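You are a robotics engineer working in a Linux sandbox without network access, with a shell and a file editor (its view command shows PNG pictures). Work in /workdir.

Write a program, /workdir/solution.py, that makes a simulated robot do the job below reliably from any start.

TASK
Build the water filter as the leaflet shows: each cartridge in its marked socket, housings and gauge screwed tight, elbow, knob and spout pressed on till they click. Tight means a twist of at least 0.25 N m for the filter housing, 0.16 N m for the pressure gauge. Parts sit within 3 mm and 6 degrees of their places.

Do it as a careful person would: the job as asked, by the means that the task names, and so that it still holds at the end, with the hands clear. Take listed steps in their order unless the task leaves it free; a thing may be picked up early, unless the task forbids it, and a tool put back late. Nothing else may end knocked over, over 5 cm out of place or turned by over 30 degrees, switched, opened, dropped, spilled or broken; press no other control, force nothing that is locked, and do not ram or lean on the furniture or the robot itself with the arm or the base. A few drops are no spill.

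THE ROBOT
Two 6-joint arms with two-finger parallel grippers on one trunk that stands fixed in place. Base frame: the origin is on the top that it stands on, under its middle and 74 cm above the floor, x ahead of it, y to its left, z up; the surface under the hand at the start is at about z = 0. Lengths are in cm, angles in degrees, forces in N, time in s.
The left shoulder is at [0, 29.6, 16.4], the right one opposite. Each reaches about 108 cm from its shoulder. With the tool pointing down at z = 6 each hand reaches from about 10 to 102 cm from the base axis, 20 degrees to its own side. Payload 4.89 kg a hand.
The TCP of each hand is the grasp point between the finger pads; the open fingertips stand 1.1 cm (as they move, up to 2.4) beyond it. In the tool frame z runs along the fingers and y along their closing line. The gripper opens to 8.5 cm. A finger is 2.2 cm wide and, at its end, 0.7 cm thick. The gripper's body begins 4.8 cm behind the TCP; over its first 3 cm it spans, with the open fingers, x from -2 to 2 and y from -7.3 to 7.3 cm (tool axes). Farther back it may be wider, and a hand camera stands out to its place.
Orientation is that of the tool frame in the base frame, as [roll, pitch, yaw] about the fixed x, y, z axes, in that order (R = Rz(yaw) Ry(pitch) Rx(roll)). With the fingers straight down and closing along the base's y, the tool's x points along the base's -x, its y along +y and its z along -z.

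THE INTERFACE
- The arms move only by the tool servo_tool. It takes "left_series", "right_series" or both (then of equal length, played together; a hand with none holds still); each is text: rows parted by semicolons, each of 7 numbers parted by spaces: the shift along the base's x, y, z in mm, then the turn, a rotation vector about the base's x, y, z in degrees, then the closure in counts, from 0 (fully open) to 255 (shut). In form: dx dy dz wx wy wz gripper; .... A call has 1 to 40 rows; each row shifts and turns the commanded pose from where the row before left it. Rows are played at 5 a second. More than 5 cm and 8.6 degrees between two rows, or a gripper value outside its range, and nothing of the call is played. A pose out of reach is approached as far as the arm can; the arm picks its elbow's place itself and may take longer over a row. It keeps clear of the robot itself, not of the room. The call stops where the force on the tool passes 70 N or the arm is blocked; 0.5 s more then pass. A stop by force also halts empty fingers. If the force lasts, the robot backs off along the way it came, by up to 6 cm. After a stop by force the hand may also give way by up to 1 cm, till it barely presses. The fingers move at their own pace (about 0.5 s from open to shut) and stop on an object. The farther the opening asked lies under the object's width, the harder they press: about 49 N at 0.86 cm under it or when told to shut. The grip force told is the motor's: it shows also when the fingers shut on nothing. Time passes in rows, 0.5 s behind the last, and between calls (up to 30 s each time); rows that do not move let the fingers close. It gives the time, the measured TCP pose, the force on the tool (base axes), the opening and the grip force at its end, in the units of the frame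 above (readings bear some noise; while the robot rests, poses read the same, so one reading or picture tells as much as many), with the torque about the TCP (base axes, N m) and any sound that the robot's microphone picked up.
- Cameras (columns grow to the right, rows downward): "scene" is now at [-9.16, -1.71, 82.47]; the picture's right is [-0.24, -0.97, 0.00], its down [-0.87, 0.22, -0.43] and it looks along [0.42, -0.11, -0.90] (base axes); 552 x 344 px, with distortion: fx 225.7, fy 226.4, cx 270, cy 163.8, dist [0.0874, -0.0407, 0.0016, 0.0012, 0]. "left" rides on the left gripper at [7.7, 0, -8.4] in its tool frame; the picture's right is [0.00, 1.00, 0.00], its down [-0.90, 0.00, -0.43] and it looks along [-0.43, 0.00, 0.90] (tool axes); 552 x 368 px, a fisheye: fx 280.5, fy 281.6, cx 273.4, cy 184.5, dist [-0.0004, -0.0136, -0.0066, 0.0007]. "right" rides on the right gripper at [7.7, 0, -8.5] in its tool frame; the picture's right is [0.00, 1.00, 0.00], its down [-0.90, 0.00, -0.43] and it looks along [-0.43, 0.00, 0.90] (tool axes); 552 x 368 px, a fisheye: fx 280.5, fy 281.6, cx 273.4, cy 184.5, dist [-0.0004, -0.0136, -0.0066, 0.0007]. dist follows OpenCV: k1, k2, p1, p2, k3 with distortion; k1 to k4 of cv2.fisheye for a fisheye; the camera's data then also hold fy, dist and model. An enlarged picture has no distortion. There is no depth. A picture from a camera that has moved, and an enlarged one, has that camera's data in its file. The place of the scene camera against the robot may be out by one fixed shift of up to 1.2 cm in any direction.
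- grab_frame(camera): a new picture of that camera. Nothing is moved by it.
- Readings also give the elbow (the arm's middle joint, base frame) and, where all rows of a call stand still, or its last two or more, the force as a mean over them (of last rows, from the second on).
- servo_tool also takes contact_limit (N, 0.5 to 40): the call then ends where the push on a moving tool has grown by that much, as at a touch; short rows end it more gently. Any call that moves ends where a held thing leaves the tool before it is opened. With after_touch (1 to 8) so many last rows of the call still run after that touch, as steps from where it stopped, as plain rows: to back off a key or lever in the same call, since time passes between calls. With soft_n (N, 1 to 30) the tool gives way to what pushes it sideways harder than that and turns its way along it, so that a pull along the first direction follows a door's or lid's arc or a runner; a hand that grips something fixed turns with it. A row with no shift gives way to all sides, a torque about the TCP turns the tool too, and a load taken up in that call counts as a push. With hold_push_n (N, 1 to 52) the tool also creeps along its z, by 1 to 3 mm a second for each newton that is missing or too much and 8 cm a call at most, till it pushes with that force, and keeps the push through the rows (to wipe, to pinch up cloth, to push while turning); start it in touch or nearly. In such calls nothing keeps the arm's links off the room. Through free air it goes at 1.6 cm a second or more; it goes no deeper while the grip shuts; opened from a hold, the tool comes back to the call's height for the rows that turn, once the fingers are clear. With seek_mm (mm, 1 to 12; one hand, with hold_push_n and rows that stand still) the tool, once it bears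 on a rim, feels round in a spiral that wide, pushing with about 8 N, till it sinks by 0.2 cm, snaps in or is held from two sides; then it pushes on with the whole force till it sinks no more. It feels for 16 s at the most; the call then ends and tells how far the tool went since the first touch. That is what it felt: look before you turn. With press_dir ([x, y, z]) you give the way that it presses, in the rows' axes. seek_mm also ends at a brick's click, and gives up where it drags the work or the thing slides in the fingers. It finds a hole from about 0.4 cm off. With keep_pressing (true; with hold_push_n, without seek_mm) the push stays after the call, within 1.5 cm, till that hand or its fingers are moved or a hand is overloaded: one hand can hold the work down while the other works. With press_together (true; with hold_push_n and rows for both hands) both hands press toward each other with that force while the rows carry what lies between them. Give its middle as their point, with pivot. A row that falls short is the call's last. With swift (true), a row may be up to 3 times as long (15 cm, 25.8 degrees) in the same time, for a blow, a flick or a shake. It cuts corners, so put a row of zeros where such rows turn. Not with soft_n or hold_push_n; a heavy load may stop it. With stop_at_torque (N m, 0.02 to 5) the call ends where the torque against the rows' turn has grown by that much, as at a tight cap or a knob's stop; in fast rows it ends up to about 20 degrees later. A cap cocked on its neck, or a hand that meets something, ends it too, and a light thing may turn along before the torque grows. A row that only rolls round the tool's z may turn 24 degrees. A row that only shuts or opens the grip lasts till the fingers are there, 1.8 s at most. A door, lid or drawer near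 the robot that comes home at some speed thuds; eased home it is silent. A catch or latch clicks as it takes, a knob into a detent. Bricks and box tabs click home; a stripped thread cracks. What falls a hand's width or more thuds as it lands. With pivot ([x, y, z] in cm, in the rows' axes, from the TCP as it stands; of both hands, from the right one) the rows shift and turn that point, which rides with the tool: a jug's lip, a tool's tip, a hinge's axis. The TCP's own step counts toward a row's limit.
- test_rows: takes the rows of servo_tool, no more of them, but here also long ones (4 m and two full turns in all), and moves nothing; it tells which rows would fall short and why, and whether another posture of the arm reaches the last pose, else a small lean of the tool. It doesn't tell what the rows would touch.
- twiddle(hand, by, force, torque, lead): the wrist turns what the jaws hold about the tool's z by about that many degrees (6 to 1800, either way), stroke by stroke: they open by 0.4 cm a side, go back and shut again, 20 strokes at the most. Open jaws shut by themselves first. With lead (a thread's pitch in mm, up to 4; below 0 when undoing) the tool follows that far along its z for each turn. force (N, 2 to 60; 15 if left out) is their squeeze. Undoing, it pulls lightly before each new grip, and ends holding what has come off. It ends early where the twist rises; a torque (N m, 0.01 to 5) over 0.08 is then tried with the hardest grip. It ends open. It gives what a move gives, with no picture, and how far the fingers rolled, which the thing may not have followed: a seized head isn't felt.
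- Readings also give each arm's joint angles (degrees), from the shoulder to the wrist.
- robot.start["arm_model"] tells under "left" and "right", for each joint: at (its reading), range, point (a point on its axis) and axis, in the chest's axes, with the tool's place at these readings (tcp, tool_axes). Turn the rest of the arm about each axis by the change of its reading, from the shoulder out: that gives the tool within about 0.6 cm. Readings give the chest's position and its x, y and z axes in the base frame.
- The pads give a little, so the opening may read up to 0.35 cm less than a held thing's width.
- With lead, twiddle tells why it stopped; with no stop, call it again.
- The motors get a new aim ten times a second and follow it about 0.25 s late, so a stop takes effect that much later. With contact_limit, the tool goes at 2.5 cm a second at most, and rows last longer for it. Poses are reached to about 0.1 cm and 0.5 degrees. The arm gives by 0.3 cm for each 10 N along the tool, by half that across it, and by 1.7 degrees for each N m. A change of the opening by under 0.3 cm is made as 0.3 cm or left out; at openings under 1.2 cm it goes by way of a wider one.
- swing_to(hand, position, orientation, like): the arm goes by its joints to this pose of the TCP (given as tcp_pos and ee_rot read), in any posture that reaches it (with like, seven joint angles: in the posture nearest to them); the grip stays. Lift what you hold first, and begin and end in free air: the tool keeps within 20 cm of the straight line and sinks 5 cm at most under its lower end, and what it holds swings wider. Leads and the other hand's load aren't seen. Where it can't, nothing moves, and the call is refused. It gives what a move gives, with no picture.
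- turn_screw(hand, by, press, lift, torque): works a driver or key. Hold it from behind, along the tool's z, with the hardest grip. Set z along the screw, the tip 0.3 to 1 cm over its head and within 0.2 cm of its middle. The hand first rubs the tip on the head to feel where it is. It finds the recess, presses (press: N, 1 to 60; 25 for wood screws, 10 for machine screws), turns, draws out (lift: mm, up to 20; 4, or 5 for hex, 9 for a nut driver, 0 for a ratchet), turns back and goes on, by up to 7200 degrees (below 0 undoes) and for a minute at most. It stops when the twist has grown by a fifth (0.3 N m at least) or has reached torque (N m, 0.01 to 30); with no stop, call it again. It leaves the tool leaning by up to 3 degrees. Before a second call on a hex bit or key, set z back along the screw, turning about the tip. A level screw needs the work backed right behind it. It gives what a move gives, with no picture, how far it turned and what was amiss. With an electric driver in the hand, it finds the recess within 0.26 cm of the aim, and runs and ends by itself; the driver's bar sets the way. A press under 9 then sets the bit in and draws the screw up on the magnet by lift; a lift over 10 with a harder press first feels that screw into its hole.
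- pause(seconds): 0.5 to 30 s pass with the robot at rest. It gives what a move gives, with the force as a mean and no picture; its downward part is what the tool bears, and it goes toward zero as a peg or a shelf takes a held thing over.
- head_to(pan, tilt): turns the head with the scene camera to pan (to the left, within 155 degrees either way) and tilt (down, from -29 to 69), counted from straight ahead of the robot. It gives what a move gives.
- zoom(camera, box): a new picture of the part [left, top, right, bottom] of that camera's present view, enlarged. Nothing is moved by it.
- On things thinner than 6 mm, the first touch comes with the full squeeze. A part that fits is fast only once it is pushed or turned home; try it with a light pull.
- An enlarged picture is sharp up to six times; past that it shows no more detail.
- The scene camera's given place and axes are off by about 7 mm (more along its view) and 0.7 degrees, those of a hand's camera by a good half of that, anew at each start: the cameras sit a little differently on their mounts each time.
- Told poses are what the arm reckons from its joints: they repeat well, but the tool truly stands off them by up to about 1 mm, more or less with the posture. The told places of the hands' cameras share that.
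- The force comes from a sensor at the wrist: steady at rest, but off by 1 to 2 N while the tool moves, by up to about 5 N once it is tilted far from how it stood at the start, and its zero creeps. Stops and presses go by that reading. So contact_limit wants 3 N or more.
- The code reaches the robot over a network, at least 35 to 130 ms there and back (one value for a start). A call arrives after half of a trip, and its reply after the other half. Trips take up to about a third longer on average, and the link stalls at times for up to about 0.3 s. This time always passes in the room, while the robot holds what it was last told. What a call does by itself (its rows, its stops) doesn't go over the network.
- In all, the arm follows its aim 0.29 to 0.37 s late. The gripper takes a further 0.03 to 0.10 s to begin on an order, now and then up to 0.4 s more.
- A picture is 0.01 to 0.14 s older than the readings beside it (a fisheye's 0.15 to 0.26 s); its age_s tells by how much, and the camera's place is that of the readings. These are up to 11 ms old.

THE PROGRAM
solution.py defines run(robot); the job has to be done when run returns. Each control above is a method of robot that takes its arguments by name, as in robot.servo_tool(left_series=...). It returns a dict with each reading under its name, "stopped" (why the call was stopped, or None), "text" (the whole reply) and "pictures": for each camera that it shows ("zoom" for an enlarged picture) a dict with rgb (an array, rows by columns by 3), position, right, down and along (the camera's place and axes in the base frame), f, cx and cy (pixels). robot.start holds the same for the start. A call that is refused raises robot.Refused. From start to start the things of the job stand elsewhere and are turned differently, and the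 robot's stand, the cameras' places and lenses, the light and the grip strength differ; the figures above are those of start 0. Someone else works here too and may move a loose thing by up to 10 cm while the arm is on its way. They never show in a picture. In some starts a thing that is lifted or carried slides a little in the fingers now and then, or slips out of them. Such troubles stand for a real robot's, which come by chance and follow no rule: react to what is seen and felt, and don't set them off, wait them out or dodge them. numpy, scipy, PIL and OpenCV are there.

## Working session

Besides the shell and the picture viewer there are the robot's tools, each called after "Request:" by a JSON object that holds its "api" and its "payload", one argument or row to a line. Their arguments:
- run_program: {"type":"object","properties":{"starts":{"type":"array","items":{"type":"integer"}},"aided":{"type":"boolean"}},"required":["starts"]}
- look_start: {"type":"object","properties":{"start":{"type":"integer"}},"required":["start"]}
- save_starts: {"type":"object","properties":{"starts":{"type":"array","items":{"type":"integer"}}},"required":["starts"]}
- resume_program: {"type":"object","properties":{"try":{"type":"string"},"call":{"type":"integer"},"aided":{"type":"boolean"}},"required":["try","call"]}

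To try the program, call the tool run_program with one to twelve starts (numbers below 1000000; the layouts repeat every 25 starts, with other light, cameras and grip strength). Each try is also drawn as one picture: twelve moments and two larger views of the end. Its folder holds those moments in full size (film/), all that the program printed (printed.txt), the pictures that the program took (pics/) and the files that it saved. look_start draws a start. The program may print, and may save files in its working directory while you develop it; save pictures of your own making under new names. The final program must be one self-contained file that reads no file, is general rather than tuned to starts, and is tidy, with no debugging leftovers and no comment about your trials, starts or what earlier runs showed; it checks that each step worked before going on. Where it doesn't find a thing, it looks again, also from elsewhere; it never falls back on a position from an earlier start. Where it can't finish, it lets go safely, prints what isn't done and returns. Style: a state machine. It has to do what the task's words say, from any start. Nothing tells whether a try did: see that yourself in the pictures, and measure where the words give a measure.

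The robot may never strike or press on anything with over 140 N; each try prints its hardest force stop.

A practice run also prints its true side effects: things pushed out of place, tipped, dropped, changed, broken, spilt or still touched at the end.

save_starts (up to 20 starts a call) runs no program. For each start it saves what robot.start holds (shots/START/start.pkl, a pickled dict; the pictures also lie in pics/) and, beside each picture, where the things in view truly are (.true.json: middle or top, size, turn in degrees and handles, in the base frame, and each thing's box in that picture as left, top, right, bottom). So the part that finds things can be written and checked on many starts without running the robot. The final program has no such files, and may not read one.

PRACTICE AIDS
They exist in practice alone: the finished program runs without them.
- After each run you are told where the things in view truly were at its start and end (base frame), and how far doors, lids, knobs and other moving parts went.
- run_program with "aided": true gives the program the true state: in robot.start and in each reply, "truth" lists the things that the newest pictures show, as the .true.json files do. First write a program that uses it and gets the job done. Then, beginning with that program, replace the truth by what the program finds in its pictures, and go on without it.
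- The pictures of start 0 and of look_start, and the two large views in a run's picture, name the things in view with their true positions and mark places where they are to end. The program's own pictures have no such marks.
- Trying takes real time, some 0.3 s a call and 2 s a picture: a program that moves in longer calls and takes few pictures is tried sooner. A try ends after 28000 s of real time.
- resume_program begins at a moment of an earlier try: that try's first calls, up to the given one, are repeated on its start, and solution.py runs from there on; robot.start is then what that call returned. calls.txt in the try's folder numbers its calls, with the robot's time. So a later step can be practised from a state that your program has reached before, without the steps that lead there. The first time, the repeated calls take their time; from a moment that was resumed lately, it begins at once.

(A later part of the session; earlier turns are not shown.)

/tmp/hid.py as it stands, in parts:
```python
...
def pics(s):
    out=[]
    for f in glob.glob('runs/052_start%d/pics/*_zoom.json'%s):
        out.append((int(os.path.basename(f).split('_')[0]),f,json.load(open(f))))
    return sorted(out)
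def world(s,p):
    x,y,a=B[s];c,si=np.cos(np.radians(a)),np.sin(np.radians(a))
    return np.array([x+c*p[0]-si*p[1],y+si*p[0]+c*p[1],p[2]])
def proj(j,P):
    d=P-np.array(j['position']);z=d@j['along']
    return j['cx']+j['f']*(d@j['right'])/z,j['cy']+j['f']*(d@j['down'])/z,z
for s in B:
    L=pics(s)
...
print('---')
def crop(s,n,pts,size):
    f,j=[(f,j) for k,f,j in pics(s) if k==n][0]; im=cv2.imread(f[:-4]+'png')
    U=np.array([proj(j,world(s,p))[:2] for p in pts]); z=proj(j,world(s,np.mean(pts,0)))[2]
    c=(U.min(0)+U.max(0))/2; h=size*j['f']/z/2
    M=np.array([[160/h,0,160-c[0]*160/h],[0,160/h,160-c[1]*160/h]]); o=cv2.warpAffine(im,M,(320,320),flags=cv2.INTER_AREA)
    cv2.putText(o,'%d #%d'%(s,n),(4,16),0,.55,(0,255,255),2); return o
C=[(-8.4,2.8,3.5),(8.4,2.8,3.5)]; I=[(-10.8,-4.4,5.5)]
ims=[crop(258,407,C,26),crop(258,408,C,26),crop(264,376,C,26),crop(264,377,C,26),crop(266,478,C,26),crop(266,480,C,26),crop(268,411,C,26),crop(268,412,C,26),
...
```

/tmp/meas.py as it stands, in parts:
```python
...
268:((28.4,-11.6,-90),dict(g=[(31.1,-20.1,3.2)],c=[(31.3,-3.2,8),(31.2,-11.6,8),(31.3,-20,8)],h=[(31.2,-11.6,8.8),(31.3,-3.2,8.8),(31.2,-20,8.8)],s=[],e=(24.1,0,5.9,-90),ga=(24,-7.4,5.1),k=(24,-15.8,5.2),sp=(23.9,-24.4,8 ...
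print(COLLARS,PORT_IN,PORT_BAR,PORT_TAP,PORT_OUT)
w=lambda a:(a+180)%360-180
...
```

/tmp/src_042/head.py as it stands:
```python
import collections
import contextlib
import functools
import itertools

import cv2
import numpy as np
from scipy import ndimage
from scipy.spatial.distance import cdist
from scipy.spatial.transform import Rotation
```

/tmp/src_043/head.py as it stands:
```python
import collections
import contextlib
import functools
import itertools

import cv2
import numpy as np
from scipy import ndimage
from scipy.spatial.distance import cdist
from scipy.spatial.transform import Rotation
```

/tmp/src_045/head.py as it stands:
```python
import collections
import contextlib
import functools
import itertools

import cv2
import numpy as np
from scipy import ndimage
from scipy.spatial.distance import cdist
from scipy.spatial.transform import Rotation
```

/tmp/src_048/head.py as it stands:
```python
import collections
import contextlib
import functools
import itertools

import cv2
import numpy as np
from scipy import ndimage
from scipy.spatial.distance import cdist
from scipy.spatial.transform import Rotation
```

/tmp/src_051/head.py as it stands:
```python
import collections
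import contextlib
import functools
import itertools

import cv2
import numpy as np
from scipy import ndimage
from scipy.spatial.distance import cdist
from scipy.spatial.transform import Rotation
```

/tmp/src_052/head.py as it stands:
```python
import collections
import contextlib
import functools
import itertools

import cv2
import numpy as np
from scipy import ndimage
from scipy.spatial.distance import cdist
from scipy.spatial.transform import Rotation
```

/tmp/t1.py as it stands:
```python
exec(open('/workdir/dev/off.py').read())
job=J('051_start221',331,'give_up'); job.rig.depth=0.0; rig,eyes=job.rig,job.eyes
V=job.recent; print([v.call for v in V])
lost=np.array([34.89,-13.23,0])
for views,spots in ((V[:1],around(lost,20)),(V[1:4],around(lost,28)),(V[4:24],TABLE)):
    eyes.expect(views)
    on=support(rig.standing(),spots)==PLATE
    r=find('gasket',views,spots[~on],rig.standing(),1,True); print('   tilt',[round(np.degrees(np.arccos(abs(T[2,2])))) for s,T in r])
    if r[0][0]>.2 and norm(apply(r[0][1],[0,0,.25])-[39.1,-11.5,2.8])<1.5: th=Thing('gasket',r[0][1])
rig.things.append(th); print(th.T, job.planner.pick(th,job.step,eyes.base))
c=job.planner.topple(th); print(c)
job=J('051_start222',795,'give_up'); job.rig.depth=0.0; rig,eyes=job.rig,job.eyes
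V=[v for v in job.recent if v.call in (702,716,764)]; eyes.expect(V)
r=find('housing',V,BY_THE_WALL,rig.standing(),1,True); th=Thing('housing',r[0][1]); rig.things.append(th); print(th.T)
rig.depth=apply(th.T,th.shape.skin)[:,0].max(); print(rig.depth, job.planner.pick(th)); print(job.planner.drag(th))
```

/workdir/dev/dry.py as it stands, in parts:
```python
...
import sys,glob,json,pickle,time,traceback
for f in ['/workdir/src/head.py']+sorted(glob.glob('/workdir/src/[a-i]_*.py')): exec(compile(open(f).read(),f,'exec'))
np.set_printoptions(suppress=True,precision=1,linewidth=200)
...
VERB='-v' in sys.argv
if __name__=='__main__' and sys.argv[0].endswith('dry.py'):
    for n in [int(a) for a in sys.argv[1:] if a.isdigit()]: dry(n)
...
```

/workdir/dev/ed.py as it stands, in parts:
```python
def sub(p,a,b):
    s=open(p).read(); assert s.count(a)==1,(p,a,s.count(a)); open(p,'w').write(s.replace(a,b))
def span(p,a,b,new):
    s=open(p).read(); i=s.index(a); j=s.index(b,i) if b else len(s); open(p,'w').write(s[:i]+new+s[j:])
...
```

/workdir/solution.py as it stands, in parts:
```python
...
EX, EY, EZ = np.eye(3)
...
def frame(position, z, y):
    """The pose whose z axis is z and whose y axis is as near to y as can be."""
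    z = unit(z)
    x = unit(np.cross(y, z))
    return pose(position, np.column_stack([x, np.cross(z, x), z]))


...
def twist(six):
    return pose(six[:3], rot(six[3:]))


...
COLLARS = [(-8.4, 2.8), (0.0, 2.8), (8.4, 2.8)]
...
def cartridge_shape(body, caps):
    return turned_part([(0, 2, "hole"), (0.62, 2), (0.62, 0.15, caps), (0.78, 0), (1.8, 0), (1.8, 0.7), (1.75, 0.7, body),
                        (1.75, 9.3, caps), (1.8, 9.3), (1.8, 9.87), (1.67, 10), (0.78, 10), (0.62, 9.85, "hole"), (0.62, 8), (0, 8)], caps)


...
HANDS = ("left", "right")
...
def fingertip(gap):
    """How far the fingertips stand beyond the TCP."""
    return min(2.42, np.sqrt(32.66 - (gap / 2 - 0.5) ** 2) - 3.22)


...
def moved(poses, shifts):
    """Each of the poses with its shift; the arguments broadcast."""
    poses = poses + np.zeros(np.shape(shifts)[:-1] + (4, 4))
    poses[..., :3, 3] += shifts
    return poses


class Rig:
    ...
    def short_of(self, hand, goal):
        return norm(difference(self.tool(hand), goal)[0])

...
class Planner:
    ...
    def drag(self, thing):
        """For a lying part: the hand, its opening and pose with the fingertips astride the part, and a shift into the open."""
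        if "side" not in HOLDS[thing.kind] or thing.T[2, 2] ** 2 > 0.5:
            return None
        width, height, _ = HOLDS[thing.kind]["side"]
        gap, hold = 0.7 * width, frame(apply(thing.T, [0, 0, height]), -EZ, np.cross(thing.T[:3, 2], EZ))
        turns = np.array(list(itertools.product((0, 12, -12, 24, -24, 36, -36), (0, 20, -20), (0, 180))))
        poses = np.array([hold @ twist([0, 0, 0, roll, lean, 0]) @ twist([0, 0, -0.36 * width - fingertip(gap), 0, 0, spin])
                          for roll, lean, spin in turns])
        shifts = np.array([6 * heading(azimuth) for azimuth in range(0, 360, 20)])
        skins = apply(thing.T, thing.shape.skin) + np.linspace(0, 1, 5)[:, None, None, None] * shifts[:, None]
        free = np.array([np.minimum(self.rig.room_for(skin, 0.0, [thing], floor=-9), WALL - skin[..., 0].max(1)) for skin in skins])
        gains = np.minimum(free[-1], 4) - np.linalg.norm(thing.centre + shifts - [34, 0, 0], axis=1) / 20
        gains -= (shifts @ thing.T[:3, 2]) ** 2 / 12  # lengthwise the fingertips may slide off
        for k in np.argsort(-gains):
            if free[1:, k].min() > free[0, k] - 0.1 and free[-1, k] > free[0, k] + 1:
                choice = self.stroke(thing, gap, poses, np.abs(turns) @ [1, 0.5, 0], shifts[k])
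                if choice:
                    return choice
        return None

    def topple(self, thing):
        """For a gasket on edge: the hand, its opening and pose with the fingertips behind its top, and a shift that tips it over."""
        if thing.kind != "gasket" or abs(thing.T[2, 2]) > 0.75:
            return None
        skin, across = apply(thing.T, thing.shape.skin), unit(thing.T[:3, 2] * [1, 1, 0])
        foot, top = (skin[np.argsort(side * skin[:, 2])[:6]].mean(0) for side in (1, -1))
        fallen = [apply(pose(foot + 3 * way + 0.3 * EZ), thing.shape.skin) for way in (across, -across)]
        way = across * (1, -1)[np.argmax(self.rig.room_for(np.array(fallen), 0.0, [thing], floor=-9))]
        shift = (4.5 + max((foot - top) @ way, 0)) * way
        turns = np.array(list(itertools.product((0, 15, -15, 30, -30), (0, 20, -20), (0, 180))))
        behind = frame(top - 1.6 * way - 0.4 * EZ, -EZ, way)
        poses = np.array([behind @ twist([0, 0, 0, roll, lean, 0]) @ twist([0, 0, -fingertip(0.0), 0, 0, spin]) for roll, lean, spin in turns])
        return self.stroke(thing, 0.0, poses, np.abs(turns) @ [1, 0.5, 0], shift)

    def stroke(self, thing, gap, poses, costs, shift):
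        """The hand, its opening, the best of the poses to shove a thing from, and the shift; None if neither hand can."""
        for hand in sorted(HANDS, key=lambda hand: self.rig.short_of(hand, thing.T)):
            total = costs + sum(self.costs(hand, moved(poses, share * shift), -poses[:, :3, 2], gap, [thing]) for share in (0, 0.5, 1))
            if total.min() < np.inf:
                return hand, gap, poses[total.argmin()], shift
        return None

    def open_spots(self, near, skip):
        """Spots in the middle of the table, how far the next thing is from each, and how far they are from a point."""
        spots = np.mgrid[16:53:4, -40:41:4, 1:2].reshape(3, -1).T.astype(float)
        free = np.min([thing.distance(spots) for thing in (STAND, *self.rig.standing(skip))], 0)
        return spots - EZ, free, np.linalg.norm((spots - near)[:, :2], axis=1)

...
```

```bash
cd /workdir && export OMP_NUM_THREADS=1 OPENBLAS_NUM_THREADS=1 && grep -n -B2 "(1.75, 9.3, caps)" src/*.py | cut -c1-190 && cat > /tmp/e3.py <<'EOF'
exec(open('/workdir/dev/ed.py').read())
sub(G,'''        behind = frame(top - 1.6 * way - 0.4 * EZ, -EZ, way)
        poses = np.array([behind @ twist([0, 0, 0, roll, lean, 0]) @ twist([0, 0, -fingertip(0.0), 0, 0, spin]) for roll, lean, spin in turns])
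        return self.stroke(thing, 0.0, poses, np.abs(turns) @ [1, 0.5, 0], shift)
''','''        return self.stroke(thing, 0.0, frame(top - 1.6 * way - 0.4 * EZ, -EZ, way), 0.0, shift)
''')
sub(G,'''        turns = np.array(list(itertools.product((0, 15, -15, 30, -30), (0, 20, -20), (0, 180))))
''','')
span(G,'''        turns = np.array(list(itertools.product((0, 12, -12, 24, -24, 36''','''        shifts = np.array([6 *''','')
sub(G,'self.stroke(thing, gap, poses, np.abs(turns) @ [1, 0.5, 0], shifts[k])','self.stroke(thing, gap, hold, 0.36 * width, shifts[k])')
span(G,'    def stroke(self','    def open_spots','''    def stroke(self, thing, gap, mark, short, shift):
        """The hand, its opening and its pose for a shove, with the fingertips so far short of a mark; and the shift."""
        turns = np.array(list(itertools.product((0, 12, -12, 24, -24, 36, -36), (0, 20, -20), (0, 180))))
        poses = np.array([mark @ twist([0, 0, 0, roll, lean, 0]) @ twist([0, 0, -short - fingertip(gap), 0, 0, spin])
                          for roll, lean, spin in turns])
        for hand in sorted(HANDS, key=lambda hand: self.rig.short_of(hand, thing.T)):
            costs = np.abs(turns) @ [1, 0.5, 0] + sum(
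                self.costs(hand, moved(poses, share * shift), -poses[:, :3, 2], gap, [thing]) for share in (0, 0.5, 1))
            if costs.min() < np.inf:
                return hand, gap, poses[costs.argmin()], shift
        return None

''')
for p in (B,P):
    s=open(p).read()
    a='(0.78, 10), (0.62, 9.85, "hole"), (0.62, 8), (0, 8)], caps)'
    if a in s: open(p,'w').write(s.replace(' '+a,'\n'+' '*24+a))
h='/workdir/src/head.py'; s=open(h).read()
open(h,'w').write('''"""Builds the water filter with two arms, in the leaflet's order.

The parts are found by matching their shapes to the cameras' pictures. Each is then picked up (and handed over
if it has to be stood up), sighted over its seat, put in, made fast and checked. The state machine is the class
Job at the end. Lengths are in cm, angles in degrees, forces in N; poses are 4 x 4 matrices in the base frame.
"""
'''+s)
EOF
python /tmp/e3.py && dev/build.sh solution.py && python -m py_compile solution.py && sed -n 14,26p solution.py && python - <<'EOF'
import ast,re,collections
s=open('/workdir/solution.py').read(); t=ast.parse(s)
names=[n.name for n in ast.walk(t) if isinstance(n,(ast.FunctionDef,ast.ClassDef))]+[x.id for n in t.body if isinstance(n,ast.Assign) for tg in n.targets for x in ast.walk(tg) if isinstance(x,ast.Name)]+[a.asname or a.name for n in t.body if isinstance(n,(ast.Import,ast.ImportFrom)) for a in n.names]
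w=collections.Counter(re.findall(r'\w+',s)); print('unused',[n for n in names if w[n]<2]); print('prints',re.findall(r'print\(.*',s))
EOF
python /tmp/t1.py 2>&1 | tail -6; cat dev/all.sh
```

```text
src/b_z_parts.py-27-def cartridge_shape(body, caps):
src/b_z_parts.py-28-    return turned_part([(0, 2, "hole"), (0.62, 2), (0.62, 0.15, caps), (0.78, 0), (1.8, 0), (1.8, 0.7), (1.75, 0.7, body),
src/b_z_parts.py:29:                        (1.75, 9.3, caps), (1.8, 9.3), (1.8, 9.87), (1.67, 10), (0.78, 10), (0.62, 9.85, "hole"), (0.62, 8), (0, 8)], caps)
from scipy import ndimage
from scipy.spatial.distance import cdist
from scipy.spatial.transform import Rotation
# ----------------------------------------------------------------------------
# Poses: 4 x 4 matrices, lengths in cm, angles in degrees
# ----------------------------------------------------------------------------
EX, EY, EZ = np.eye(3)
FLIP = np.diag([-1.0, 1.0, -1.0])  # the tool with its fingers straight down


def norm(v):
    return float(np.linalg.norm(v))

unused []
prints ['print("setback:", trouble)', 'print(f"no {self.step.kind} is to be found")', 'print("setback:", trouble)', 'print("not done:", ", ".join(step.kind for step in self.steps) or "parking the arms")']
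       [ 1.  ,  0.  ,  0.01,  2.94],
       [ 0.  ,  0.  ,  0.  ,  1.  ]]), False)
('left', 4.0249999999999995, array([[-0.42,  0.83,  0.37, 78.95],
       [ 0.91,  0.38,  0.17, 45.33],
       [ 0.  ,  0.41, -0.91,  6.82],
       [ 0.  ,  0.  ,  0.  ,  1.  ]]), array([-5.64, -2.05,  0.  ]))
#!/bin/bash
# all.sh layouts... : dry runs on two cores
cd /workdir; export OMP_NUM_THREADS=1 OPENBLAS_NUM_THREADS=1
printf '%s\n' "$@" | xargs -P 2 -n 1 python3 dev/dry.py
```

```bash
cd /workdir && sleep 60; grep -o "  # .*" solution.py | cut -c1-110 | sort -u | paste -sd' ' | cut -c1-7000
```

```text
  # --- fetching a part ---   # --- free paths ---   # --- getting to know the table ---   # --- loose parts ---   # --- mounting it ---   # --- parts in a hand ---   # --- plain moves ---   # --- readings ---   # --- room to move ---   # --- taking views ---   # --- the base and what is on it ---   # --- the first looks ---   # --- things that have gone ---   # --- when something has gone wrong ---   # a hand that is off the part's axis is dragged round it   # a wall stands ahead; up to here the links are clear of it for certain   # about the closing line   # about the upright; the shutting fingers turn a lying part square to themselves   # after a fall it may lean on something   # and the head   # centre, axis, radius   # cone strips: origin, axis, r0, z0, r1, z1, material   # down to what it lies on   # flat rectangles on a top face: centre, half sizes, material   # from a load to its arm, the other arm and the pole   # from the gripper to the first links of its arm and of the other   # grades of likeness   # how far a part is likely to swing and to twist between the pads, where that is little   # how far ahead parts were seen to lie, so that the wall is no nearer   # how far back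 each hand stands before and after a handover   # how far from there it may be   # how often each hand has tried each grip in this step   # how the table looks to it   # in any shade, before any background   # it can't lie lower than the table   # it has a shelf high up   # its ends are alike   # joints at which a hand's camera sees its own arm's foot   # lengthwise the fingertips may slide off   # nothing of a travelling hand or its load comes within TRAVEL_ROOM of this height   # only the pads' lower corners get down to it   # pose, half sizes, material   # searched apart, as the base's own fittings look like parts   # setbacks within one step before the robot gives up   # so much short of a hold the fingertips may come down on the table   # sunk into the table   # the commanded poses, from which rows count   # the corners of each arm's last path   # the elbows are bulkier than their capsules   # the fingers fill the picture's lower part   # the fingers' direction and their closing line   # the hands stay this high till the leaflet is found   # the leaflet stands behind the work and faces the robot   # the limp gasket is pinched by its wall   # the most striking first   # the thing held and its pose in the tool frame   # the things that were to be put out of the way   # the tool with its fingers straight down   # the ways a thing can rest, the usual ones first   # these go by the gripper's finer model   # these look much the same end for end, unless seen from two sides   # things that others may rest on, and how high   # two ends   # what has to point one way stays loose for now   # what is burnt out has lost its hue, and counts as white   # where a close look didn't bear out a thing   # where things were last known that have gone from there   # whether the part of this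 step was felt or heard to be fast   # x and z
```

```bash
cd /workdir && export OMP_NUM_THREADS=1 OPENBLAS_NUM_THREADS=1 && printf '\n\n' >> src/head.py && dev/build.sh solution.py && python -m py_compile solution.py && sed -n 15,20p solution.py && timeout 500 dev/all.sh 1 7 13 19 21 22 2>&1 | cut -c1-160 | tail -8; dev/build.sh solution.py; cmp solution.py <(cat src/head.py src/[a-i]_*.py) && rm -rf /tmp/src_055 && cp -r src /tmp/src_055 && cp solution.py /tmp/solution_055.py
```

```text
from scipy.spatial.distance import cdist
from scipy.spatial.transform import Rotation


# ----------------------------------------------------------------------------
# Poses: 4 x 4 matrices, lengths in cm, angles in degrees
7 OK t1364 cpu48 lack ['board'] gas Lt0 ASIDE min Rt0 nowatch  
1 OK t1385 cpu72 lack [] gas Lt0 ASIDE gas Rt51 gas Lt51 hou Ls0 Rt0 nowatch elb Ls0 Rt22 nowatch  
13 OK t1326 cpu53 lack []   
19 OK t1340 cpu45 lack ['board']   
21 OK t1383 cpu51 lack ['board']   
22 OK t1211 cpu35 lack ['board', 'elbow', 'strainer']   
```

Request:
{"api": "run_program", "payload": {
  "starts": [276,278,280,282,284,286,288,290,296,297]
}}

```text
start 276: the program ran to its end; ended at 2121 s after 1097 calls; force stops 0; side effects: none; picture: runs/055_start276/film.png
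truly, at the start (base frame, cm): filter base middle [35.6, 16.1, 2.7], turned -10.0 degrees; rubber gasket middle [21.3, 55.4, 1.8], turned -93.0 degrees; sediment cartridge middle [38.2, 30.9, 5.0], turned 165.0 degrees; rubber gasket middle [20.8, 46.9, 1.8], turned -93.0 degrees; carbon cartridge middle [40.6, 46.0, 5.0], turned 14.0 degrees; rubber gasket middle [20.3, 38.5, 1.8], turned -93.0 degrees; mineral cartridge middle [15.1, 24.3, 5.0], turned 125.0 degrees; mesh strainer middle [36.5, -7.2, 1.3], turned 128.0 degrees; filter housing middle [52.5, -17.4, 2.9], turned 53.0 degrees; filter housing middle [8.8, -16.2, 2.9], turned 84.0 degrees; filter housing middle [20.0, -29.5, 2.8], turned -98.0 degrees; inlet elbow middle [50.1, 0.4, 0.9], turned -151.0 degrees; pressure gauge middle [11.6, 8.4, 1.5], turned -2.0 degrees; tap knob middle [35.3, -18.1, 1.4], turned -128.0 degrees; swan-neck spout middle [40.6, -37.1, 0.7], turned 31.0 degrees; water filter leaflet middle [66.2, 19.3, 13.3], turned -98.0 degrees
truly, at the end (base frame, cm): filter base middle [35.6, 16.1, 2.7], turned -10.0 degrees; rubber gasket middle [44.3, 17.4, 3.2], turned 130.0 degrees; sediment cartridge middle [27.8, 20.3, 8.0], turned -163.0 degrees; carbon cartridge middle [36.1, 18.9, 8.0], turned 52.0 degrees; rubber gasket middle [27.8, 20.4, 3.3], turned 140.0 degrees; mineral cartridge middle [44.3, 17.5, 8.0], turned 66.0 degrees; mesh strainer middle [24.2, 13.7, 4.3], turned 161.0 degrees; filter housing middle [27.8, 20.3, 8.8], turned 166.0 degrees; filter housing middle [36.0, 18.9, 8.8], turned 74.0 degrees; filter housing middle [44.3, 17.4, 8.8], turned -89.0 degrees; inlet elbow middle [23.4, 13.8, 5.9], turned -10.0 degrees; pressure gauge middle [30.7,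 12.5, 5.1], turned 17.0 degrees; tap knob middle [38.9, 11.1, 5.2], turned -107.0 degrees; swan-neck spout middle [47.4, 9.5, 8.8], turned -11.0 degrees; straw pad middle [36.5, -97.9, 7.5], turned 0.0 degrees; straw pad middle [36.5, -102.5, 7.5], turned 0.0 degrees
setback: the gasket slipped out of the left hand
setback: the gasket isn't in its seat
setback: the left hand met something on its way to the gasket

start 278: the program ran to its end; ended at 1998 s after 1022 calls; force stops 0; side effects: none; picture: runs/055_start278/film.png
truly, at the start (base frame, cm): filter base middle [22.7, -1.9, 2.7], turned 168.0 degrees; rubber gasket middle [22.0, 38.0, 1.8], turned -97.0 degrees; sediment cartridge middle [34.2, 39.2, 5.0], turned 122.0 degrees; rubber gasket middle [20.9, 29.6, 1.8], turned -97.0 degrees; carbon cartridge middle [24.2, 12.1, 5.0], turned 86.0 degrees; rubber gasket middle [19.8, 21.2, 1.8], turned -97.0 degrees; mineral cartridge middle [39.9, 17.3, 5.0], turned 32.0 degrees; mesh strainer middle [25.5, -15.4, 1.3], turned -84.0 degrees; filter housing middle [44.3, -6.6, 2.9], turned -87.0 degrees; filter housing middle [45.6, -27.3, 2.9], turned -10.0 degrees; filter housing middle [31.0, -36.3, 2.9], turned -80.0 degrees; inlet elbow middle [19.4, -30.6, 1.9], turned 140.0 degrees; pressure gauge middle [11.7, -16.7, 1.5], turned -97.0 degrees; tap knob middle [30.3, -21.4, 1.4], turned 63.0 degrees; swan-neck spout middle [39.7, -19.4, 0.7], turned -130.0 degrees; water filter leaflet middle [63.1, -5.5, 13.3], turned -80.0 degrees
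truly, at the end (base frame, cm): filter base middle [22.7, -1.8, 2.7], turned 168.0 degrees; rubber gasket middle [13.9, -2.7, 3.2], turned 52.0 degrees; sediment cartridge middle [30.2, -6.3, 8.0], turned -41.0 degrees; rubber gasket middle [22.2, -4.6, 3.2], turned 82.0 degrees; carbon cartridge middle [22.1, -4.6, 8.0], turned 13.0 degrees; rubber gasket middle [30.3, -6.2, 3.2], turned 51.0 degrees; mineral cartridge middle [13.9, -2.8, 8.0], turned -26.0 degrees; mesh strainer middle [34.2, 0.2, 4.3], turned -60.0 degrees; filter housing middle [30.3, -6.4, 8.8], turned 149.0 degrees; filter housing middle [22.1, -4.6, 8.8], turned -3.0 degrees; filter housing middle [13.9, -2.8, 8.8], turned 57.0 degrees; inlet elbow middle [35.0, 0.0, 5.9], turned 167.0 degrees; pressure gauge middle [27.7, 1.6, 5.1], turned -47.0 degrees; tap knob middle [19.5, 3.4, 5.2], turned 100.0 degrees; swan-neck spout middle [11.1, 5.3, 8.8], turned 167.0 degrees; straw pad middle [31.5, -112.9, 7.5], turned 0.0 degrees

start 280: the program ran to its end; ended at 2137 s after 1108 calls; force stops 0; side effects: none; picture: runs/055_start280/film.png
truly, at the start (base frame, cm): filter base middle [43.5, 11.7, 2.7], turned 83.0 degrees; rubber gasket middle [26.2, 41.8, 1.8], turned -82.0 degrees; sediment cartridge middle [19.4, 13.9, 5.0], turned -21.0 degrees; rubber gasket middle [27.4, 33.4, 1.8], turned -82.0 degrees; carbon cartridge middle [34.3, 55.5, 5.0], turned 104.0 degrees; rubber gasket middle [28.6, 25.0, 1.8], turned -82.0 degrees; mineral cartridge middle [23.4, 7.0, 5.0], turned -30.0 degrees; mesh strainer middle [51.7, -13.7, 1.3], turned 38.0 degrees; filter housing middle [16.2, -10.3, 2.9], turned -90.0 degrees; filter housing middle [12.5,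 -25.2, 2.9], turned 43.0 degrees; filter housing middle [31.8, -51.0, 2.9], turned -16.0 degrees; inlet elbow middle [47.0, -34.3, 0.9], turned -55.0 degrees; pressure gauge middle [30.5, -2.4, 1.5], turned -178.0 degrees; tap knob middle [40.9, -23.6, 1.4], turned -5.0 degrees; swan-neck spout middle [35.2, -33.7, 0.7], turned 129.0 degrees; water filter leaflet middle [67.7, 1.1, 13.3], turned -101.0 degrees
truly, at the end (base frame, cm): filter base middle [43.4, 11.8, 2.7], turned 84.0 degrees; rubber gasket middle [41.7, 20.4, 3.2], turned -97.0 degrees; sediment cartridge middle [39.6, 3.7, 8.0], turned -66.0 degrees; rubber gasket middle [40.7, 12.2, 3.2], turned -125.0 degrees; carbon cartridge middle [40.7, 12.1, 8.0], turned 100.0 degrees; rubber gasket middle [39.7, 3.8, 3.2], turned -120.0 degrees; mineral cartridge middle [41.6, 20.3, 8.0], turned -97.0 degrees; filter housing middle [39.7, 3.7, 8.8], turned 63.0 degrees; filter housing middle [40.6, 12.1, 8.8], turned -135.0 degrees; filter housing middle [41.6, 20.4, 8.8], turned 19.0 degrees; inlet elbow middle [46.5, -0.3, 5.9], turned 84.0 degrees; pressure gauge middle [47.3, 7.1, 5.1], turned -54.0 degrees; tap knob middle [48.3, 15.4, 5.2], turned -26.0 degrees; swan-neck spout middle [49.3, 24.0, 8.8], turned 82.0 degrees; straw pad middle [36.5, -107.9, 7.5], turned 0.0 degrees; straw pad middle [36.5, -112.5, 7.5], turned 0.0 degrees
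setback: the sediment has slid in the left hand
setback: the knob isn't where it was

start 282: the program ran to its end; ended at 2022 s after 1048 calls; force stops 0; side effects: none; picture: runs/055_start282/film.png
truly, at the start (base frame, cm): filter base middle [34.1, 7.8, 2.7], turned 98.0 degrees; rubber gasket middle [11.0, 24.4, 1.8], turned -66.0 degrees; sediment cartridge middle [29.0, 38.8, 5.0], turned 82.0 degrees; rubber gasket middle [14.5, 16.7, 1.8], turned -66.0 degrees; carbon cartridge middle [28.8, 26.8, 5.0], turned 152.0 degrees; rubber gasket middle [17.9, 8.9, 1.8], turned -66.0 degrees; mineral cartridge middle [42.0, 29.3, 5.0], turned -171.0 degrees; mesh strainer middle [35.7, -14.6, 1.3], turned -25.0 degrees; filter housing middle [18.2, -6.4, 2.9], turned -91.0 degrees; filter housing middle [56.5, -27.9, 2.9], turned -35.0 degrees; filter housing middle [42.9, -20.2, 2.9], turned -92.0 degrees; inlet elbow middle [11.1, -3.9, 0.9], turned -67.0 degrees; pressure gauge middle [4.5, -20.2, 1.5], turned 105.0 degrees; tap knob middle [31.4, -56.4, 1.4], turned -128.0 degrees; swan-neck spout middle [25.4, -21.8, 1.5], turned 74.0 degrees; water filter leaflet middle [56.9, 8.6, 13.3], turned -90.0 degrees
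truly, at the end (base frame, cm): filter base middle [34.1, 7.9, 2.7], turned 97.0 degrees; rubber gasket middle [30.2, 15.9, 3.2], turned -173.0 degrees; sediment cartridge middle [32.4, -0.7, 8.0], turned 48.0 degrees; rubber gasket middle [31.3, 7.5, 3.2], turned -77.0 degrees; carbon cartridge middle [31.3, 7.6, 8.0], turned 117.0 degrees; rubber gasket middle [32.4, -0.8, 3.2], turned -62.0 degrees; mineral cartridge middle [30.3, 15.9, 8.0], turned 9.0 degrees; mesh strainer middle [39.8, -2.2, 4.3], turned -64.0 degrees; filter housing middle [32.4, -0.8, 8.8], turned -133.0 degrees; filter housing middle [30.3, 15.9, 8.8], turned -2.0 degrees; filter housing middle [31.3, 7.6, 8.8], turned -4.0 degrees; inlet elbow middle [39.9, -3.1, 5.9], turned 97.0 degrees; pressure gauge middle [39.0, 4.3, 5.1], turned 147.0 degrees; tap knob middle [38.0, 12.6, 5.2], turned -143.0 degrees; swan-neck spout middle [36.8, 21.2, 8.8], turned 99.0 degrees; straw pad middle [31.5, -112.9, 7.5], turned 0.0 degrees

start 284: the program ran to its end; ended at 2016 s after 1063 calls; force stops 0; side effects: none; picture: runs/055_start284/film.png
truly, at the start (base frame, cm): filter base middle [28.0, -6.0, 2.7], turned -160.0 degrees; rubber gasket middle [17.9, 32.2, 1.8], turned -71.0 degrees; sediment cartridge middle [33.3, 44.3, 5.0], turned -23.0 degrees; rubber gasket middle [20.6, 24.1, 1.8], turned -71.0 degrees; carbon cartridge middle [34.8, 22.4, 5.0], turned -93.0 degrees; rubber gasket middle [23.4, 16.1, 1.8], turned -71.0 degrees; mineral cartridge middle [33.8, 12.3, 5.0], turned -156.0 degrees; mesh strainer middle [18.1, -49.5, 1.3], turned 85.0 degrees; filter housing middle [39.4, -26.9, 2.9], turned 89.0 degrees; filter housing middle [56.1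, -33.2, 2.9], turned 171.0 degrees; filter housing middle [55.8, -47.6, 2.9], turned -92.0 degrees; inlet elbow middle [40.8, -42.7, 0.9], turned -55.0 degrees; pressure gauge middle [32.0, -22.9, 1.5], turned 11.0 degrees; tap knob middle [48.6, -46.4, 1.4], turned -62.0 degrees; swan-neck spout middle [38.2, -37.6, 0.7], turned 91.0 degrees; water filter leaflet middle [64.7, 4.5, 13.3], turned -71.0 degrees
truly, at the end (base frame, cm): filter base middle [28.0, -5.9, 2.7], turned -161.0 degrees; rubber gasket middle [21.0, -11.3, 3.2], turned 101.0 degrees; sediment cartridge middle [36.9, -5.8, 8.0], turned -59.0 degrees; rubber gasket middle [28.9, -8.5, 3.2], turned 73.0 degrees; carbon cartridge middle [29.0, -8.6, 8.0], turned -91.0 degrees; rubber gasket middle [36.9, -5.8, 3.2], turned -54.0 degrees; mineral cartridge middle [21.0, -11.3, 8.0], turned -160.0 degrees; filter housing middle [36.8, -5.8, 8.8], turned 151.0 degrees; filter housing middle [28.9, -8.6, 8.8], turned 148.0 degrees; filter housing middle [21.0, -11.3, 8.8], turned -31.0 degrees; inlet elbow middle [37.5, 2.0, 5.9], turned -162.0 degrees; pressure gauge middle [30.5, -0.4, 5.1], turned 128.0 degrees; tap knob middle [22.5, -3.2, 5.2], turned 99.0 degrees; swan-neck spout middle [14.4, -6.0, 8.8], turned -160.0 degrees; leaf sieve middle [32.5, 105.5, 2.0], turned -90.0 degrees

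start 286: the program ran to its end; ended at 2103 s after 1060 calls; force stops 0; side effects: none; picture: runs/055_start286/film.png
truly, at the start (base frame, cm): filter base middle [30.7, -6.5, 2.7], turned -91.0 degrees; rubber gasket middle [19.8, 32.9, 1.8], turned -84.0 degrees; sediment cartridge middle [11.8, 20.6, 5.0], turned 85.0 degrees; rubber gasket middle [20.7, 24.5, 1.8], turned -84.0 degrees; carbon cartridge middle [33.0, 45.7, 5.0], turned 131.0 degrees; rubber gasket middle [21.6, 16.0, 1.8], turned -84.0 degrees; mineral cartridge middle [52.7, 28.8, 5.0], turned 99.0 degrees; mesh strainer middle [37.4, -24.3, 1.3], turned 84.0 degrees; filter housing middle [12.5, -4.3, 2.9], turned -131.0 degrees; filter housing middle [19.3, -60.3, 2.9], turned 109.0 degrees; filter housing middle [3.1, -26.1, 2.9], turned 82.0 degrees; inlet elbow middle [30.9, -34.3, 0.9], turned -41.0 degrees; pressure gauge middle [28.2, -28.6, 1.5], turned 28.0 degrees; tap knob middle [34.8, -55.2, 1.4], turned 90.0 degrees; swan-neck spout middle [41.0, -36.1, 0.7], turned 140.0 degrees; water filter leaflet middle [62.1, -13.5, 13.3], turned -84.0 degrees
truly, at the end (base frame, cm): filter base middle [30.6, -6.5, 2.7], turned -90.0 degrees; rubber gasket middle [33.3, -15.0, 3.2], turned 94.0 degrees; sediment cartridge middle [33.4, 1.9, 8.0], turned 90.0 degrees; rubber gasket middle [33.4, -6.4, 3.2], turned 32.0 degrees; carbon cartridge middle [33.5, -6.5, 8.0], turned 165.0 degrees; rubber gasket middle [33.5, 1.9, 3.2], turned -85.0 degrees; mineral cartridge middle [33.4, -15.0, 8.0], turned 70.0 degrees; mesh strainer middle [26.2, 4.3, 4.3], turned -27.0 degrees; filter housing middle [33.5, 1.9, 8.8], turned 40.0 degrees; filter housing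 middle [33.4, -14.9, 8.8], turned -3.0 degrees; filter housing middle [33.4, -6.5, 8.8], turned 172.0 degrees; inlet elbow middle [26.3, 5.1, 5.9], turned -91.0 degrees; pressure gauge middle [26.2, -2.3, 5.1], turned 133.0 degrees; tap knob middle [26.2, -10.7, 5.2], turned 122.0 degrees; swan-neck spout middle [26.1, -19.3, 8.8], turned -91.0 degrees; leaf sieve middle [27.5, 105.5, 2.0], turned -90.0 degrees

start 288: the program ran to its end; ended at 2160 s after 1102 calls; force stops 0; side effects: none; picture: runs/055_start288/film.png
truly, at the start (base frame, cm): filter base middle [35.9, -4.1, 2.7], turned -90.0 degrees; rubber gasket middle [33.8, 33.5, 1.8], turned -99.0 degrees; sediment cartridge middle [47.0, 8.6, 5.0], turned -65.0 degrees; rubber gasket middle [32.4, 25.1, 1.8], turned -99.0 degrees; carbon cartridge middle [23.0, 21.0, 5.0], turned 150.0 degrees; rubber gasket middle [31.0, 16.7, 1.8], turned -99.0 degrees; mineral cartridge middle [47.2, -13.4, 5.0], turned -80.0 degrees; mesh strainer middle [19.7, -12.3, 1.3], turned -30.0 degrees; filter housing middle [40.9, -28.1, 2.9], turned -20.0 degrees; filter housing middle [40.2, -43.1, 2.9], turned -137.0 degrees; inlet elbow middle [31.3, -34.4, 0.9], turned -80.0 degrees; pressure gauge middle [22.1, -4.8, 1.5], turned -22.0 degrees; tap knob middle [43.5, -55.2, 1.4], turned 19.0 degrees; swan-neck spout middle [24.4, -24.4, 1.5], turned -33.0 degrees; water filter leaflet middle [67.2, -14.6, 13.3], turned -98.0 degrees; gasket rest middle [32.4, 25.1, 0.8], turned -99.0 degrees
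truly, at the end (base frame, cm): filter base middle [35.7, -4.2, 2.7], turned -89.0 degrees; rubber gasket middle [38.6, -12.5, 3.2], turned -15.0 degrees; sediment cartridge middle [38.4, 4.1, 8.0], turned -161.0 degrees; rubber gasket middle [38.5, -4.1, 3.2], turned 58.0 degrees; carbon cartridge middle [38.6, -4.1, 8.0], turned -38.0 degrees; rubber gasket middle [38.4, 4.3, 3.2], turned 11.0 degrees; mineral cartridge middle [38.6, -12.7, 8.0], turned -25.0 degrees; mesh strainer middle [31.2, 6.6, 4.3], turned -92.0 degrees; filter housing middle [38.4, 4.2, 8.8], turned 162.0 degrees; filter housing middle [38.5, -4.2, 8.8], turned -140.0 degrees; filter housing middle [38.6, -12.6, 8.8], turned 39.0 degrees; inlet elbow middle [31.1, 7.3, 5.9], turned -86.0 degrees; pressure gauge middle [31.3, -0.1, 5.1], turned 56.0 degrees; tap knob middle [31.4, -8.5, 5.2], turned 20.0 degrees; swan-neck spout middle [31.5, -17.1, 8.8], turned -89.0 degrees
setback: the mineral has slid in the left hand

start 290: the program ran to its end; ended at 2084 s after 1035 calls; force stops 0; side effects: none; picture: runs/055_start290/film.png
truly, at the start (base frame, cm): filter base middle [40.1, -5.5, 2.7], turned -96.0 degrees; rubber gasket middle [29.8, 31.9, 1.8], turned -64.0 degrees; sediment cartridge middle [19.3, -4.7, 5.0], turned 81.0 degrees; rubber gasket middle [33.5, 24.2, 1.8], turned -64.0 degrees; carbon cartridge middle [45.3, 29.2, 5.0], turned -1.0 degrees; rubber gasket middle [37.2, 16.6, 1.8], turned -64.0 degrees; mineral cartridge middle [19.5, 16.6, 5.0], turned -8.0 degrees; mesh strainer middle [30.2, -42.5, 1.3], turned 12.0 degrees; filter housing middle [46.5, -25.5, 2.9], turned 2.0 degrees; filter housing middle [49.1, -41.8,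 2.9], turned 81.0 degrees; filter housing middle [34.5, -56.1, 2.9], turned -104.0 degrees; inlet elbow middle [38.3, -25.8, 0.9], turned -141.0 degrees; pressure gauge middle [34.9, -41.0, 1.5], turned -2.0 degrees; tap knob middle [23.9, -58.0, 1.4], turned -129.0 degrees; swan-neck spout middle [23.4, -18.5, 1.3], turned 12.0 degrees; water filter leaflet middle [65.4, 0.8, 13.3], turned -90.0 degrees
truly, at the end (base frame, cm): filter base middle [40.1, -5.5, 2.7], turned -96.0 degrees; rubber gasket middle [42.0, -14.1, 3.2], turned 143.0 degrees; sediment cartridge middle [43.8, 2.7, 8.0], turned 58.0 degrees; rubber gasket middle [42.9, -5.8, 3.2], turned 85.0 degrees; carbon cartridge middle [42.9, -5.8, 8.0], turned -19.0 degrees; rubber gasket middle [43.8, 2.6, 3.2], turned 109.0 degrees; mineral cartridge middle [42.0, -14.1, 8.0], turned -74.0 degrees; filter housing middle [43.7, 2.6, 8.8], turned 160.0 degrees; filter housing middle [42.8, -5.8, 8.8], turned 28.0 degrees; filter housing middle [42.0, -14.1, 8.8], turned -11.0 degrees; inlet elbow middle [36.9, 6.5, 5.9], turned -96.0 degrees; pressure gauge middle [36.1, -0.8, 5.1], turned 147.0 degrees; tap knob middle [35.2, -9.2, 5.2], turned 173.0 degrees; swan-neck spout middle [34.3, -17.8, 8.8], turned -97.0 degrees

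start 296: the program ran to its end; ended at 2220 s after 1119 calls; force stops 0; side effects: none; picture: runs/055_start296/film.png
truly, at the start (base frame, cm): filter base middle [30.4, -5.7, 2.7], turned -79.0 degrees; rubber gasket middle [24.8, 31.3, 1.8], turned -97.0 degrees; sediment cartridge middle [46.8, 9.0, 5.0], turned 173.0 degrees; rubber gasket middle [23.8, 22.8, 1.8], turned -97.0 degrees; carbon cartridge middle [47.3, 33.8, 5.0], turned -91.0 degrees; rubber gasket middle [22.8, 14.4, 1.8], turned -97.0 degrees; mineral cartridge middle [37.2, 30.4, 5.0], turned 4.0 degrees; mesh strainer middle [42.0, -27.3, 1.3], turned 172.0 degrees; filter housing middle [49.5, -5.9, 2.9], turned 13.0 degrees; filter housing middle [48.5, -28.0, 2.9], turned 100.0 degrees; filter housing middle [41.6, -44.1, 2.9], turned -5.0 degrees; inlet elbow middle [16.5, -27.0, 0.9], turned 143.0 degrees; pressure gauge middle [10.9, -11.3, 1.5], turned -56.0 degrees; tap knob middle [26.9, -28.6, 2.4], turned -31.0 degrees; swan-neck spout middle [31.5, -56.9, 0.7], turned -34.0 degrees; water filter leaflet middle [67.8, -7.0, 13.3], turned -89.0 degrees
truly, at the end (base frame, cm): filter base middle [30.4, -5.6, 2.7], turned -79.0 degrees; rubber gasket middle [34.8, -13.3, 3.2], turned -4.0 degrees; sediment cartridge middle [31.4, 3.1, 8.0], turned 72.0 degrees; rubber gasket middle [33.2, -5.0, 3.2], turned 61.0 degrees; carbon cartridge middle [33.2, -5.2, 8.0], turned -163.0 degrees; rubber gasket middle [31.5, 3.1, 3.2], turned -136.0 degrees; mineral cartridge middle [34.9, -13.4, 8.0], turned -62.0 degrees; mesh strainer middle [24.0, 4.2, 4.3], turned 81.0 degrees; filter housing middle [31.5, 3.2, 8.8], turned -132.0 degrees; filter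 housing middle [33.2, -5.1, 8.8], turned 36.0 degrees; filter housing middle [34.8, -13.3, 8.8], turned 40.0 degrees; inlet elbow middle [23.9, 4.9, 5.9], turned -80.0 degrees; pressure gauge middle [25.3, -2.4, 5.1], turned -61.0 degrees; tap knob middle [26.9, -10.6, 5.2], turned 50.0 degrees; swan-neck spout middle [28.6, -19.1, 8.8], turned -79.0 degrees
setback: the gasket doesn't go into its seat
setback: the gasket doesn't go into its seat
setback: the gasket doesn't go into its seat
setback: the housing isn't where it was

start 297: the program ran to its end; ended at 2245 s after 1186 calls; force stops 0; side effects: none; picture: runs/055_start297/film.png
truly, at the start (base frame, cm): filter base middle [36.2, -5.7, 2.7], turned -91.0 degrees; rubber gasket middle [24.7, 30.3, 1.8], turned -89.0 degrees; sediment cartridge middle [11.0, 0.8, 5.0], turned 79.0 degrees; rubber gasket middle [24.8, 21.8, 1.8], turned -89.0 degrees; carbon cartridge middle [39.3, 17.9, 5.0], turned 61.0 degrees; rubber gasket middle [24.9, 13.3, 1.8], turned -89.0 degrees; mineral cartridge middle [48.2, 3.4, 5.0], turned -73.0 degrees; mesh strainer middle [14.3, -19.9, 1.3], turned -102.0 degrees; filter housing middle [21.2, -6.5, 2.9], turned 15.0 degrees; filter housing middle [52.6, -37.6, 2.9], turned 144.0 degrees; filter housing middle [39.3, -42.4, 2.9], turned 64.0 degrees; inlet elbow middle [16.8, -49.8, 0.9], turned 133.0 degrees; pressure gauge middle [32.8, -26.3, 1.5], turned 135.0 degrees; tap knob middle [49.7, -18.8, 1.4], turned -81.0 degrees; swan-neck spout middle [25.5, -61.3, 0.7], turned -110.0 degrees; water filter leaflet middle [65.4, -0.1, 13.3], turned -84.0 degrees
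truly, at the end (base frame, cm): filter base middle [36.2, -5.6, 2.7], turned -91.0 degrees; rubber gasket middle [38.9, -14.2, 3.2], turned 29.0 degrees; sediment cartridge middle [39.0, 2.8, 8.0], turned -31.0 degrees; rubber gasket middle [39.0, -5.7, 3.2], turned -29.0 degrees; carbon cartridge middle [39.0, -5.7, 8.0], turned -78.0 degrees; rubber gasket middle [39.1, 2.8, 3.2], turned -121.0 degrees; mineral cartridge middle [38.9, -14.1, 8.0], turned -166.0 degrees; filter housing middle [39.1, 2.7, 8.8], turned 164.0 degrees; filter housing middle [39.0, -5.7, 8.8], turned -6.0 degrees; filter housing middle [38.8, -14.1, 8.8], turned 38.0 degrees; inlet elbow middle [31.9, 6.1, 5.9], turned -90.0 degrees; pressure gauge middle [31.8, -1.3, 5.1], turned -140.0 degrees; tap knob middle [31.7, -9.7, 5.2], turned -104.0 degrees; swan-neck spout middle [31.5, -18.4, 8.8], turned -91.0 degrees
setback: the mineral has slid in the left hand
setback: the housing slipped out of the left hand
setback: the elbow slipped out of the right hand
setback: the elbow slipped out of the right hand
setback: the elbow slipped out of the right hand
```

```bash
cd /workdir && export OMP_NUM_THREADS=1 && cmp solution.py runs/055_start297/solution.py && echo "file = the one tried" && grep -l "not done" runs/055_*/printed.txt; python - <<'EOF'
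s=open('/tmp/meas.py').read()
i,j=s.index('R={'),s.index('print(COLLARS')
R='''R={
276:((35.6,16.1,-10),dict(g=[(44.3,17.4,3.2),(27.8,20.4,3.3)],c=[(27.8,20.3),(36.1,18.9),(44.3,17.5)],h=[(27.8,20.3),(36,18.9),(44.3,17.4)],s=[(24.2,13.7)],e=(23.4,13.8,5.9,-10),ga=(30.7,12.5),k=(38.9,11.1),sp=(47.4,9.5,8.8,-11))),
278:((22.7,-1.8,168),dict(g=[(13.9,-2.7),(22.2,-4.6),(30.3,-6.2)],c=[(30.2,-6.3),(22.1,-4.6),(13.9,-2.8)],h=[(30.3,-6.4),(22.1,-4.6),(13.9,-2.8)],s=[(34.2,.2)],e=(35,0,5.9,167),ga=(27.7,1.6),k=(19.5,3.4),sp=(11.1,5.3,8.8,167))),
280:((43.4,11.8,84),dict(g=[(41.7,20.4),(40.7,12.2),(39.7,3.8)],c=[(39.6,3.7),(40.7,12.1),(41.6,20.3)],h=[(39.7,3.7),(40.6,12.1),(41.6,20.4)],s=[],e=(46.5,-.3,5.9,84),ga=(47.3,7.1),k=(48.3,15.4),sp=(49.3,24,8.8,82))),
282:((34.1,7.9,97),dict(g=[(30.2,15.9),(31.3,7.5),(32.4,-.8)],c=[(32.4,-.7),(31.3,7.6),(30.3,15.9)],h=[(32.4,-.8),(30.3,15.9),(31.3,7.6)],s=[(39.8,-2.2)],e=(39.9,-3.1,5.9,97),ga=(39,4.3),k=(38,12.6),sp=(36.8,21.2,8.8,99))),
284:((28,-5.9,-161),dict(g=[(21,-11.3),(28.9,-8.5),(36.9,-5.8)],c=[(36.9,-5.8),(29,-8.6),(21,-11.3)],h=[(36.8,-5.8),(28.9,-8.6),(21,-11.3)],s=[],e=(37.5,2,5.9,-162),ga=(30.5,-.4),k=(22.5,-3.2),sp=(14.4,-6,8.8,-160))),
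286:((30.6,-6.5,-90),dict(g=[(33.3,-15),(33.4,-6.4),(33.5,1.9)],c=[(33.4,1.9),(33.5,-6.5),(33.4,-15)],h=[(33.5,1.9),(33.4,-14.9),(33.4,-6.5)],s=[(26.2,4.3)],e=(26.3,5.1,5.9,-91),ga=(26.2,-2.3),k=(26.2,-10.7),sp=(26.1,-19.3,8.8,-91))),
288:((35.7,-4.2,-89),dict(g=[(38.6,-12.5),(38.5,-4.1),(38.4,4.3)],c=[(38.4,4.1),(38.6,-4.1),(38.6,-12.7)],h=[(38.4,4.2),(38.5,-4.2),(38.6,-12.6)],s=[(31.2,6.6)],e=(31.1,7.3,5.9,-86),ga=(31.3,-.1),k=(31.4,-8.5),sp=(31.5,-17.1,8.8,-89))),
290:((40.1,-5.5,-96),dict(g=[(42,-14.1),(42.9,-5.8),(43.8,2.6)],c=[(43.8,2.7),(42.9,-5.8),(42,-14.1)],h=[(43.7,2.6),(42.8,-5.8),(42,-14.1)],s=[],e=(36.9,6.5,5.9,-96),ga=(36.1,-.8),k=(35.2,-9.2),sp=(34.3,-17.8,8.8,-97))),
296:((30.4,-5.6,-79),dict(g=[(34.8,-13.3),(33.2,-5),(31.5,3.1)],c=[(31.4,3.1),(33.2,-5.2),(34.9,-13.4)],h=[(31.5,3.2),(33.2,-5.1),(34.8,-13.3)],s=[(24,4.2)],e=(23.9,4.9,5.9,-80),ga=(25.3,-2.4),k=(26.9,-10.6),sp=(28.6,-19.1,8.8,-79))),
297:((36.2,-5.6,-91),dict(g=[(38.9,-14.2),(39,-5.7),(39.1,2.8)],c=[(39,2.8),(39,-5.7),(38.9,-14.1)],h=[(39.1,2.7),(39,-5.7),(38.8,-14.1)],s=[],e=(31.9,6.1,5.9,-90),ga=(31.8,-1.3),k=(31.7,-9.7),sp=(31.5,-18.4,8.8,-91)))}
'''
exec(s[:i]+R+s[j:])
EOF
cat > /tmp/hid2.py <<'EOF'
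s=open('/tmp/hid.py').read()
exec(s[:s.index('for s in B:')].replace('052_','055_')+s[s.index('def crop'):s.index('C=[(-8.4')])
B={276:(35.6,16.1,-10),280:(43.4,11.8,84),284:(28,-5.9,-161),290:(40.1,-5.5,-96),297:(36.2,-5.6,-91)}
def hits(s,p):
    return [n for n,f,j in pics(s) if (lambda u,v,z:0<z<40 and abs(u-276)<110 and abs(v-184)<110)(*proj(j,world(s,p)))]
if __name__=='__main__' and len(sys.argv)<2:
    print(276,hits(276,(8.4,2.8,3.2)))
    for k in (280,284,290,297): print(k,[n for n in hits(k,(-10.8,-4.4,5)) if n>720])
EOF
python /tmp/hid2.py
```

```text
file = the one tried
[(-8.4, 2.8), (0.0, 2.8), (8.4, 2.8)] (-10.8, -4.4) (-4.2, -4.4) (4.2, -4.4) (10.8, -4.4)
276 worst mm 1.2 elbow [-0.82  0.02] 0 spout [ 1.97 -0.05] -1 gaskets listed 2 strainer listed 1
278 worst mm 1.4 elbow [-0.86  0.08] -1 spout [ 2.02 -0.13] -1 gaskets listed 3 strainer listed 1
280 worst mm 2.1 elbow [-0.91  0.05] 0 spout [ 1.95 -0.19] -2 gaskets listed 3 strainer listed 0
282 worst mm 1.0 elbow [-0.82 -0.02] 0 spout [2.07 0.1 ] 2 gaskets listed 3 strainer listed 1
284 worst mm 1.3 elbow [-0.75  0.02] -1 spout [2.09 0.07] 1 gaskets listed 3 strainer listed 0
286 worst mm 1.4 elbow [-0.8  0.1] -1 spout [ 2.  -0.1] -1 gaskets listed 3 strainer listed 1
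288 worst mm 1.6 elbow [-0.78  0.  ] 3 spout [ 2.02 -0.02] 0 gaskets listed 3 strainer listed 1
290 worst mm 1.4 elbow [-0.8  -0.04] 0 spout [ 2.04 -0.08] -1 gaskets listed 3 strainer listed 0
296 worst mm 1.7 elbow [-0.75  0.02] -1 spout [2.11 0.06] 0 gaskets listed 3 strainer listed 1
297 worst mm 1.6 elbow [-0.82 -0.1 ] 1 spout [ 2.08 -0.08] 0 gaskets listed 3 strainer listed 0
276 [81, 88, 97, 106, 264, 265, 266, 278, 281, 284, 288, 292, 294, 298, 308, 309, 314, 324, 325, 333, 334, 335, 336, 356, 421, 422, 427, 428, 466, 467, 468, 472, 473, 474, 625, 626, 627, 632, 719, 720, 721, 725, 726, 727, 913, 1056, 1057, 1063, 1115, 1122]
280 [782, 783, 788, 790, 791, 843, 844, 845, 853, 854, 855, 859, 860, 861, 864, 865, 866, 883, 908, 909, 916, 1067, 1069]
284 [726, 727, 732, 734, 735, 805, 806, 807, 816, 829, 843, 869, 875]
290 [726, 727, 732, 734, 788, 789, 795, 797, 811, 839, 1053]
297 [784, 785, 792, 794, 795, 911, 912, 917, 919, 934, 960, 1143, 1204]
```

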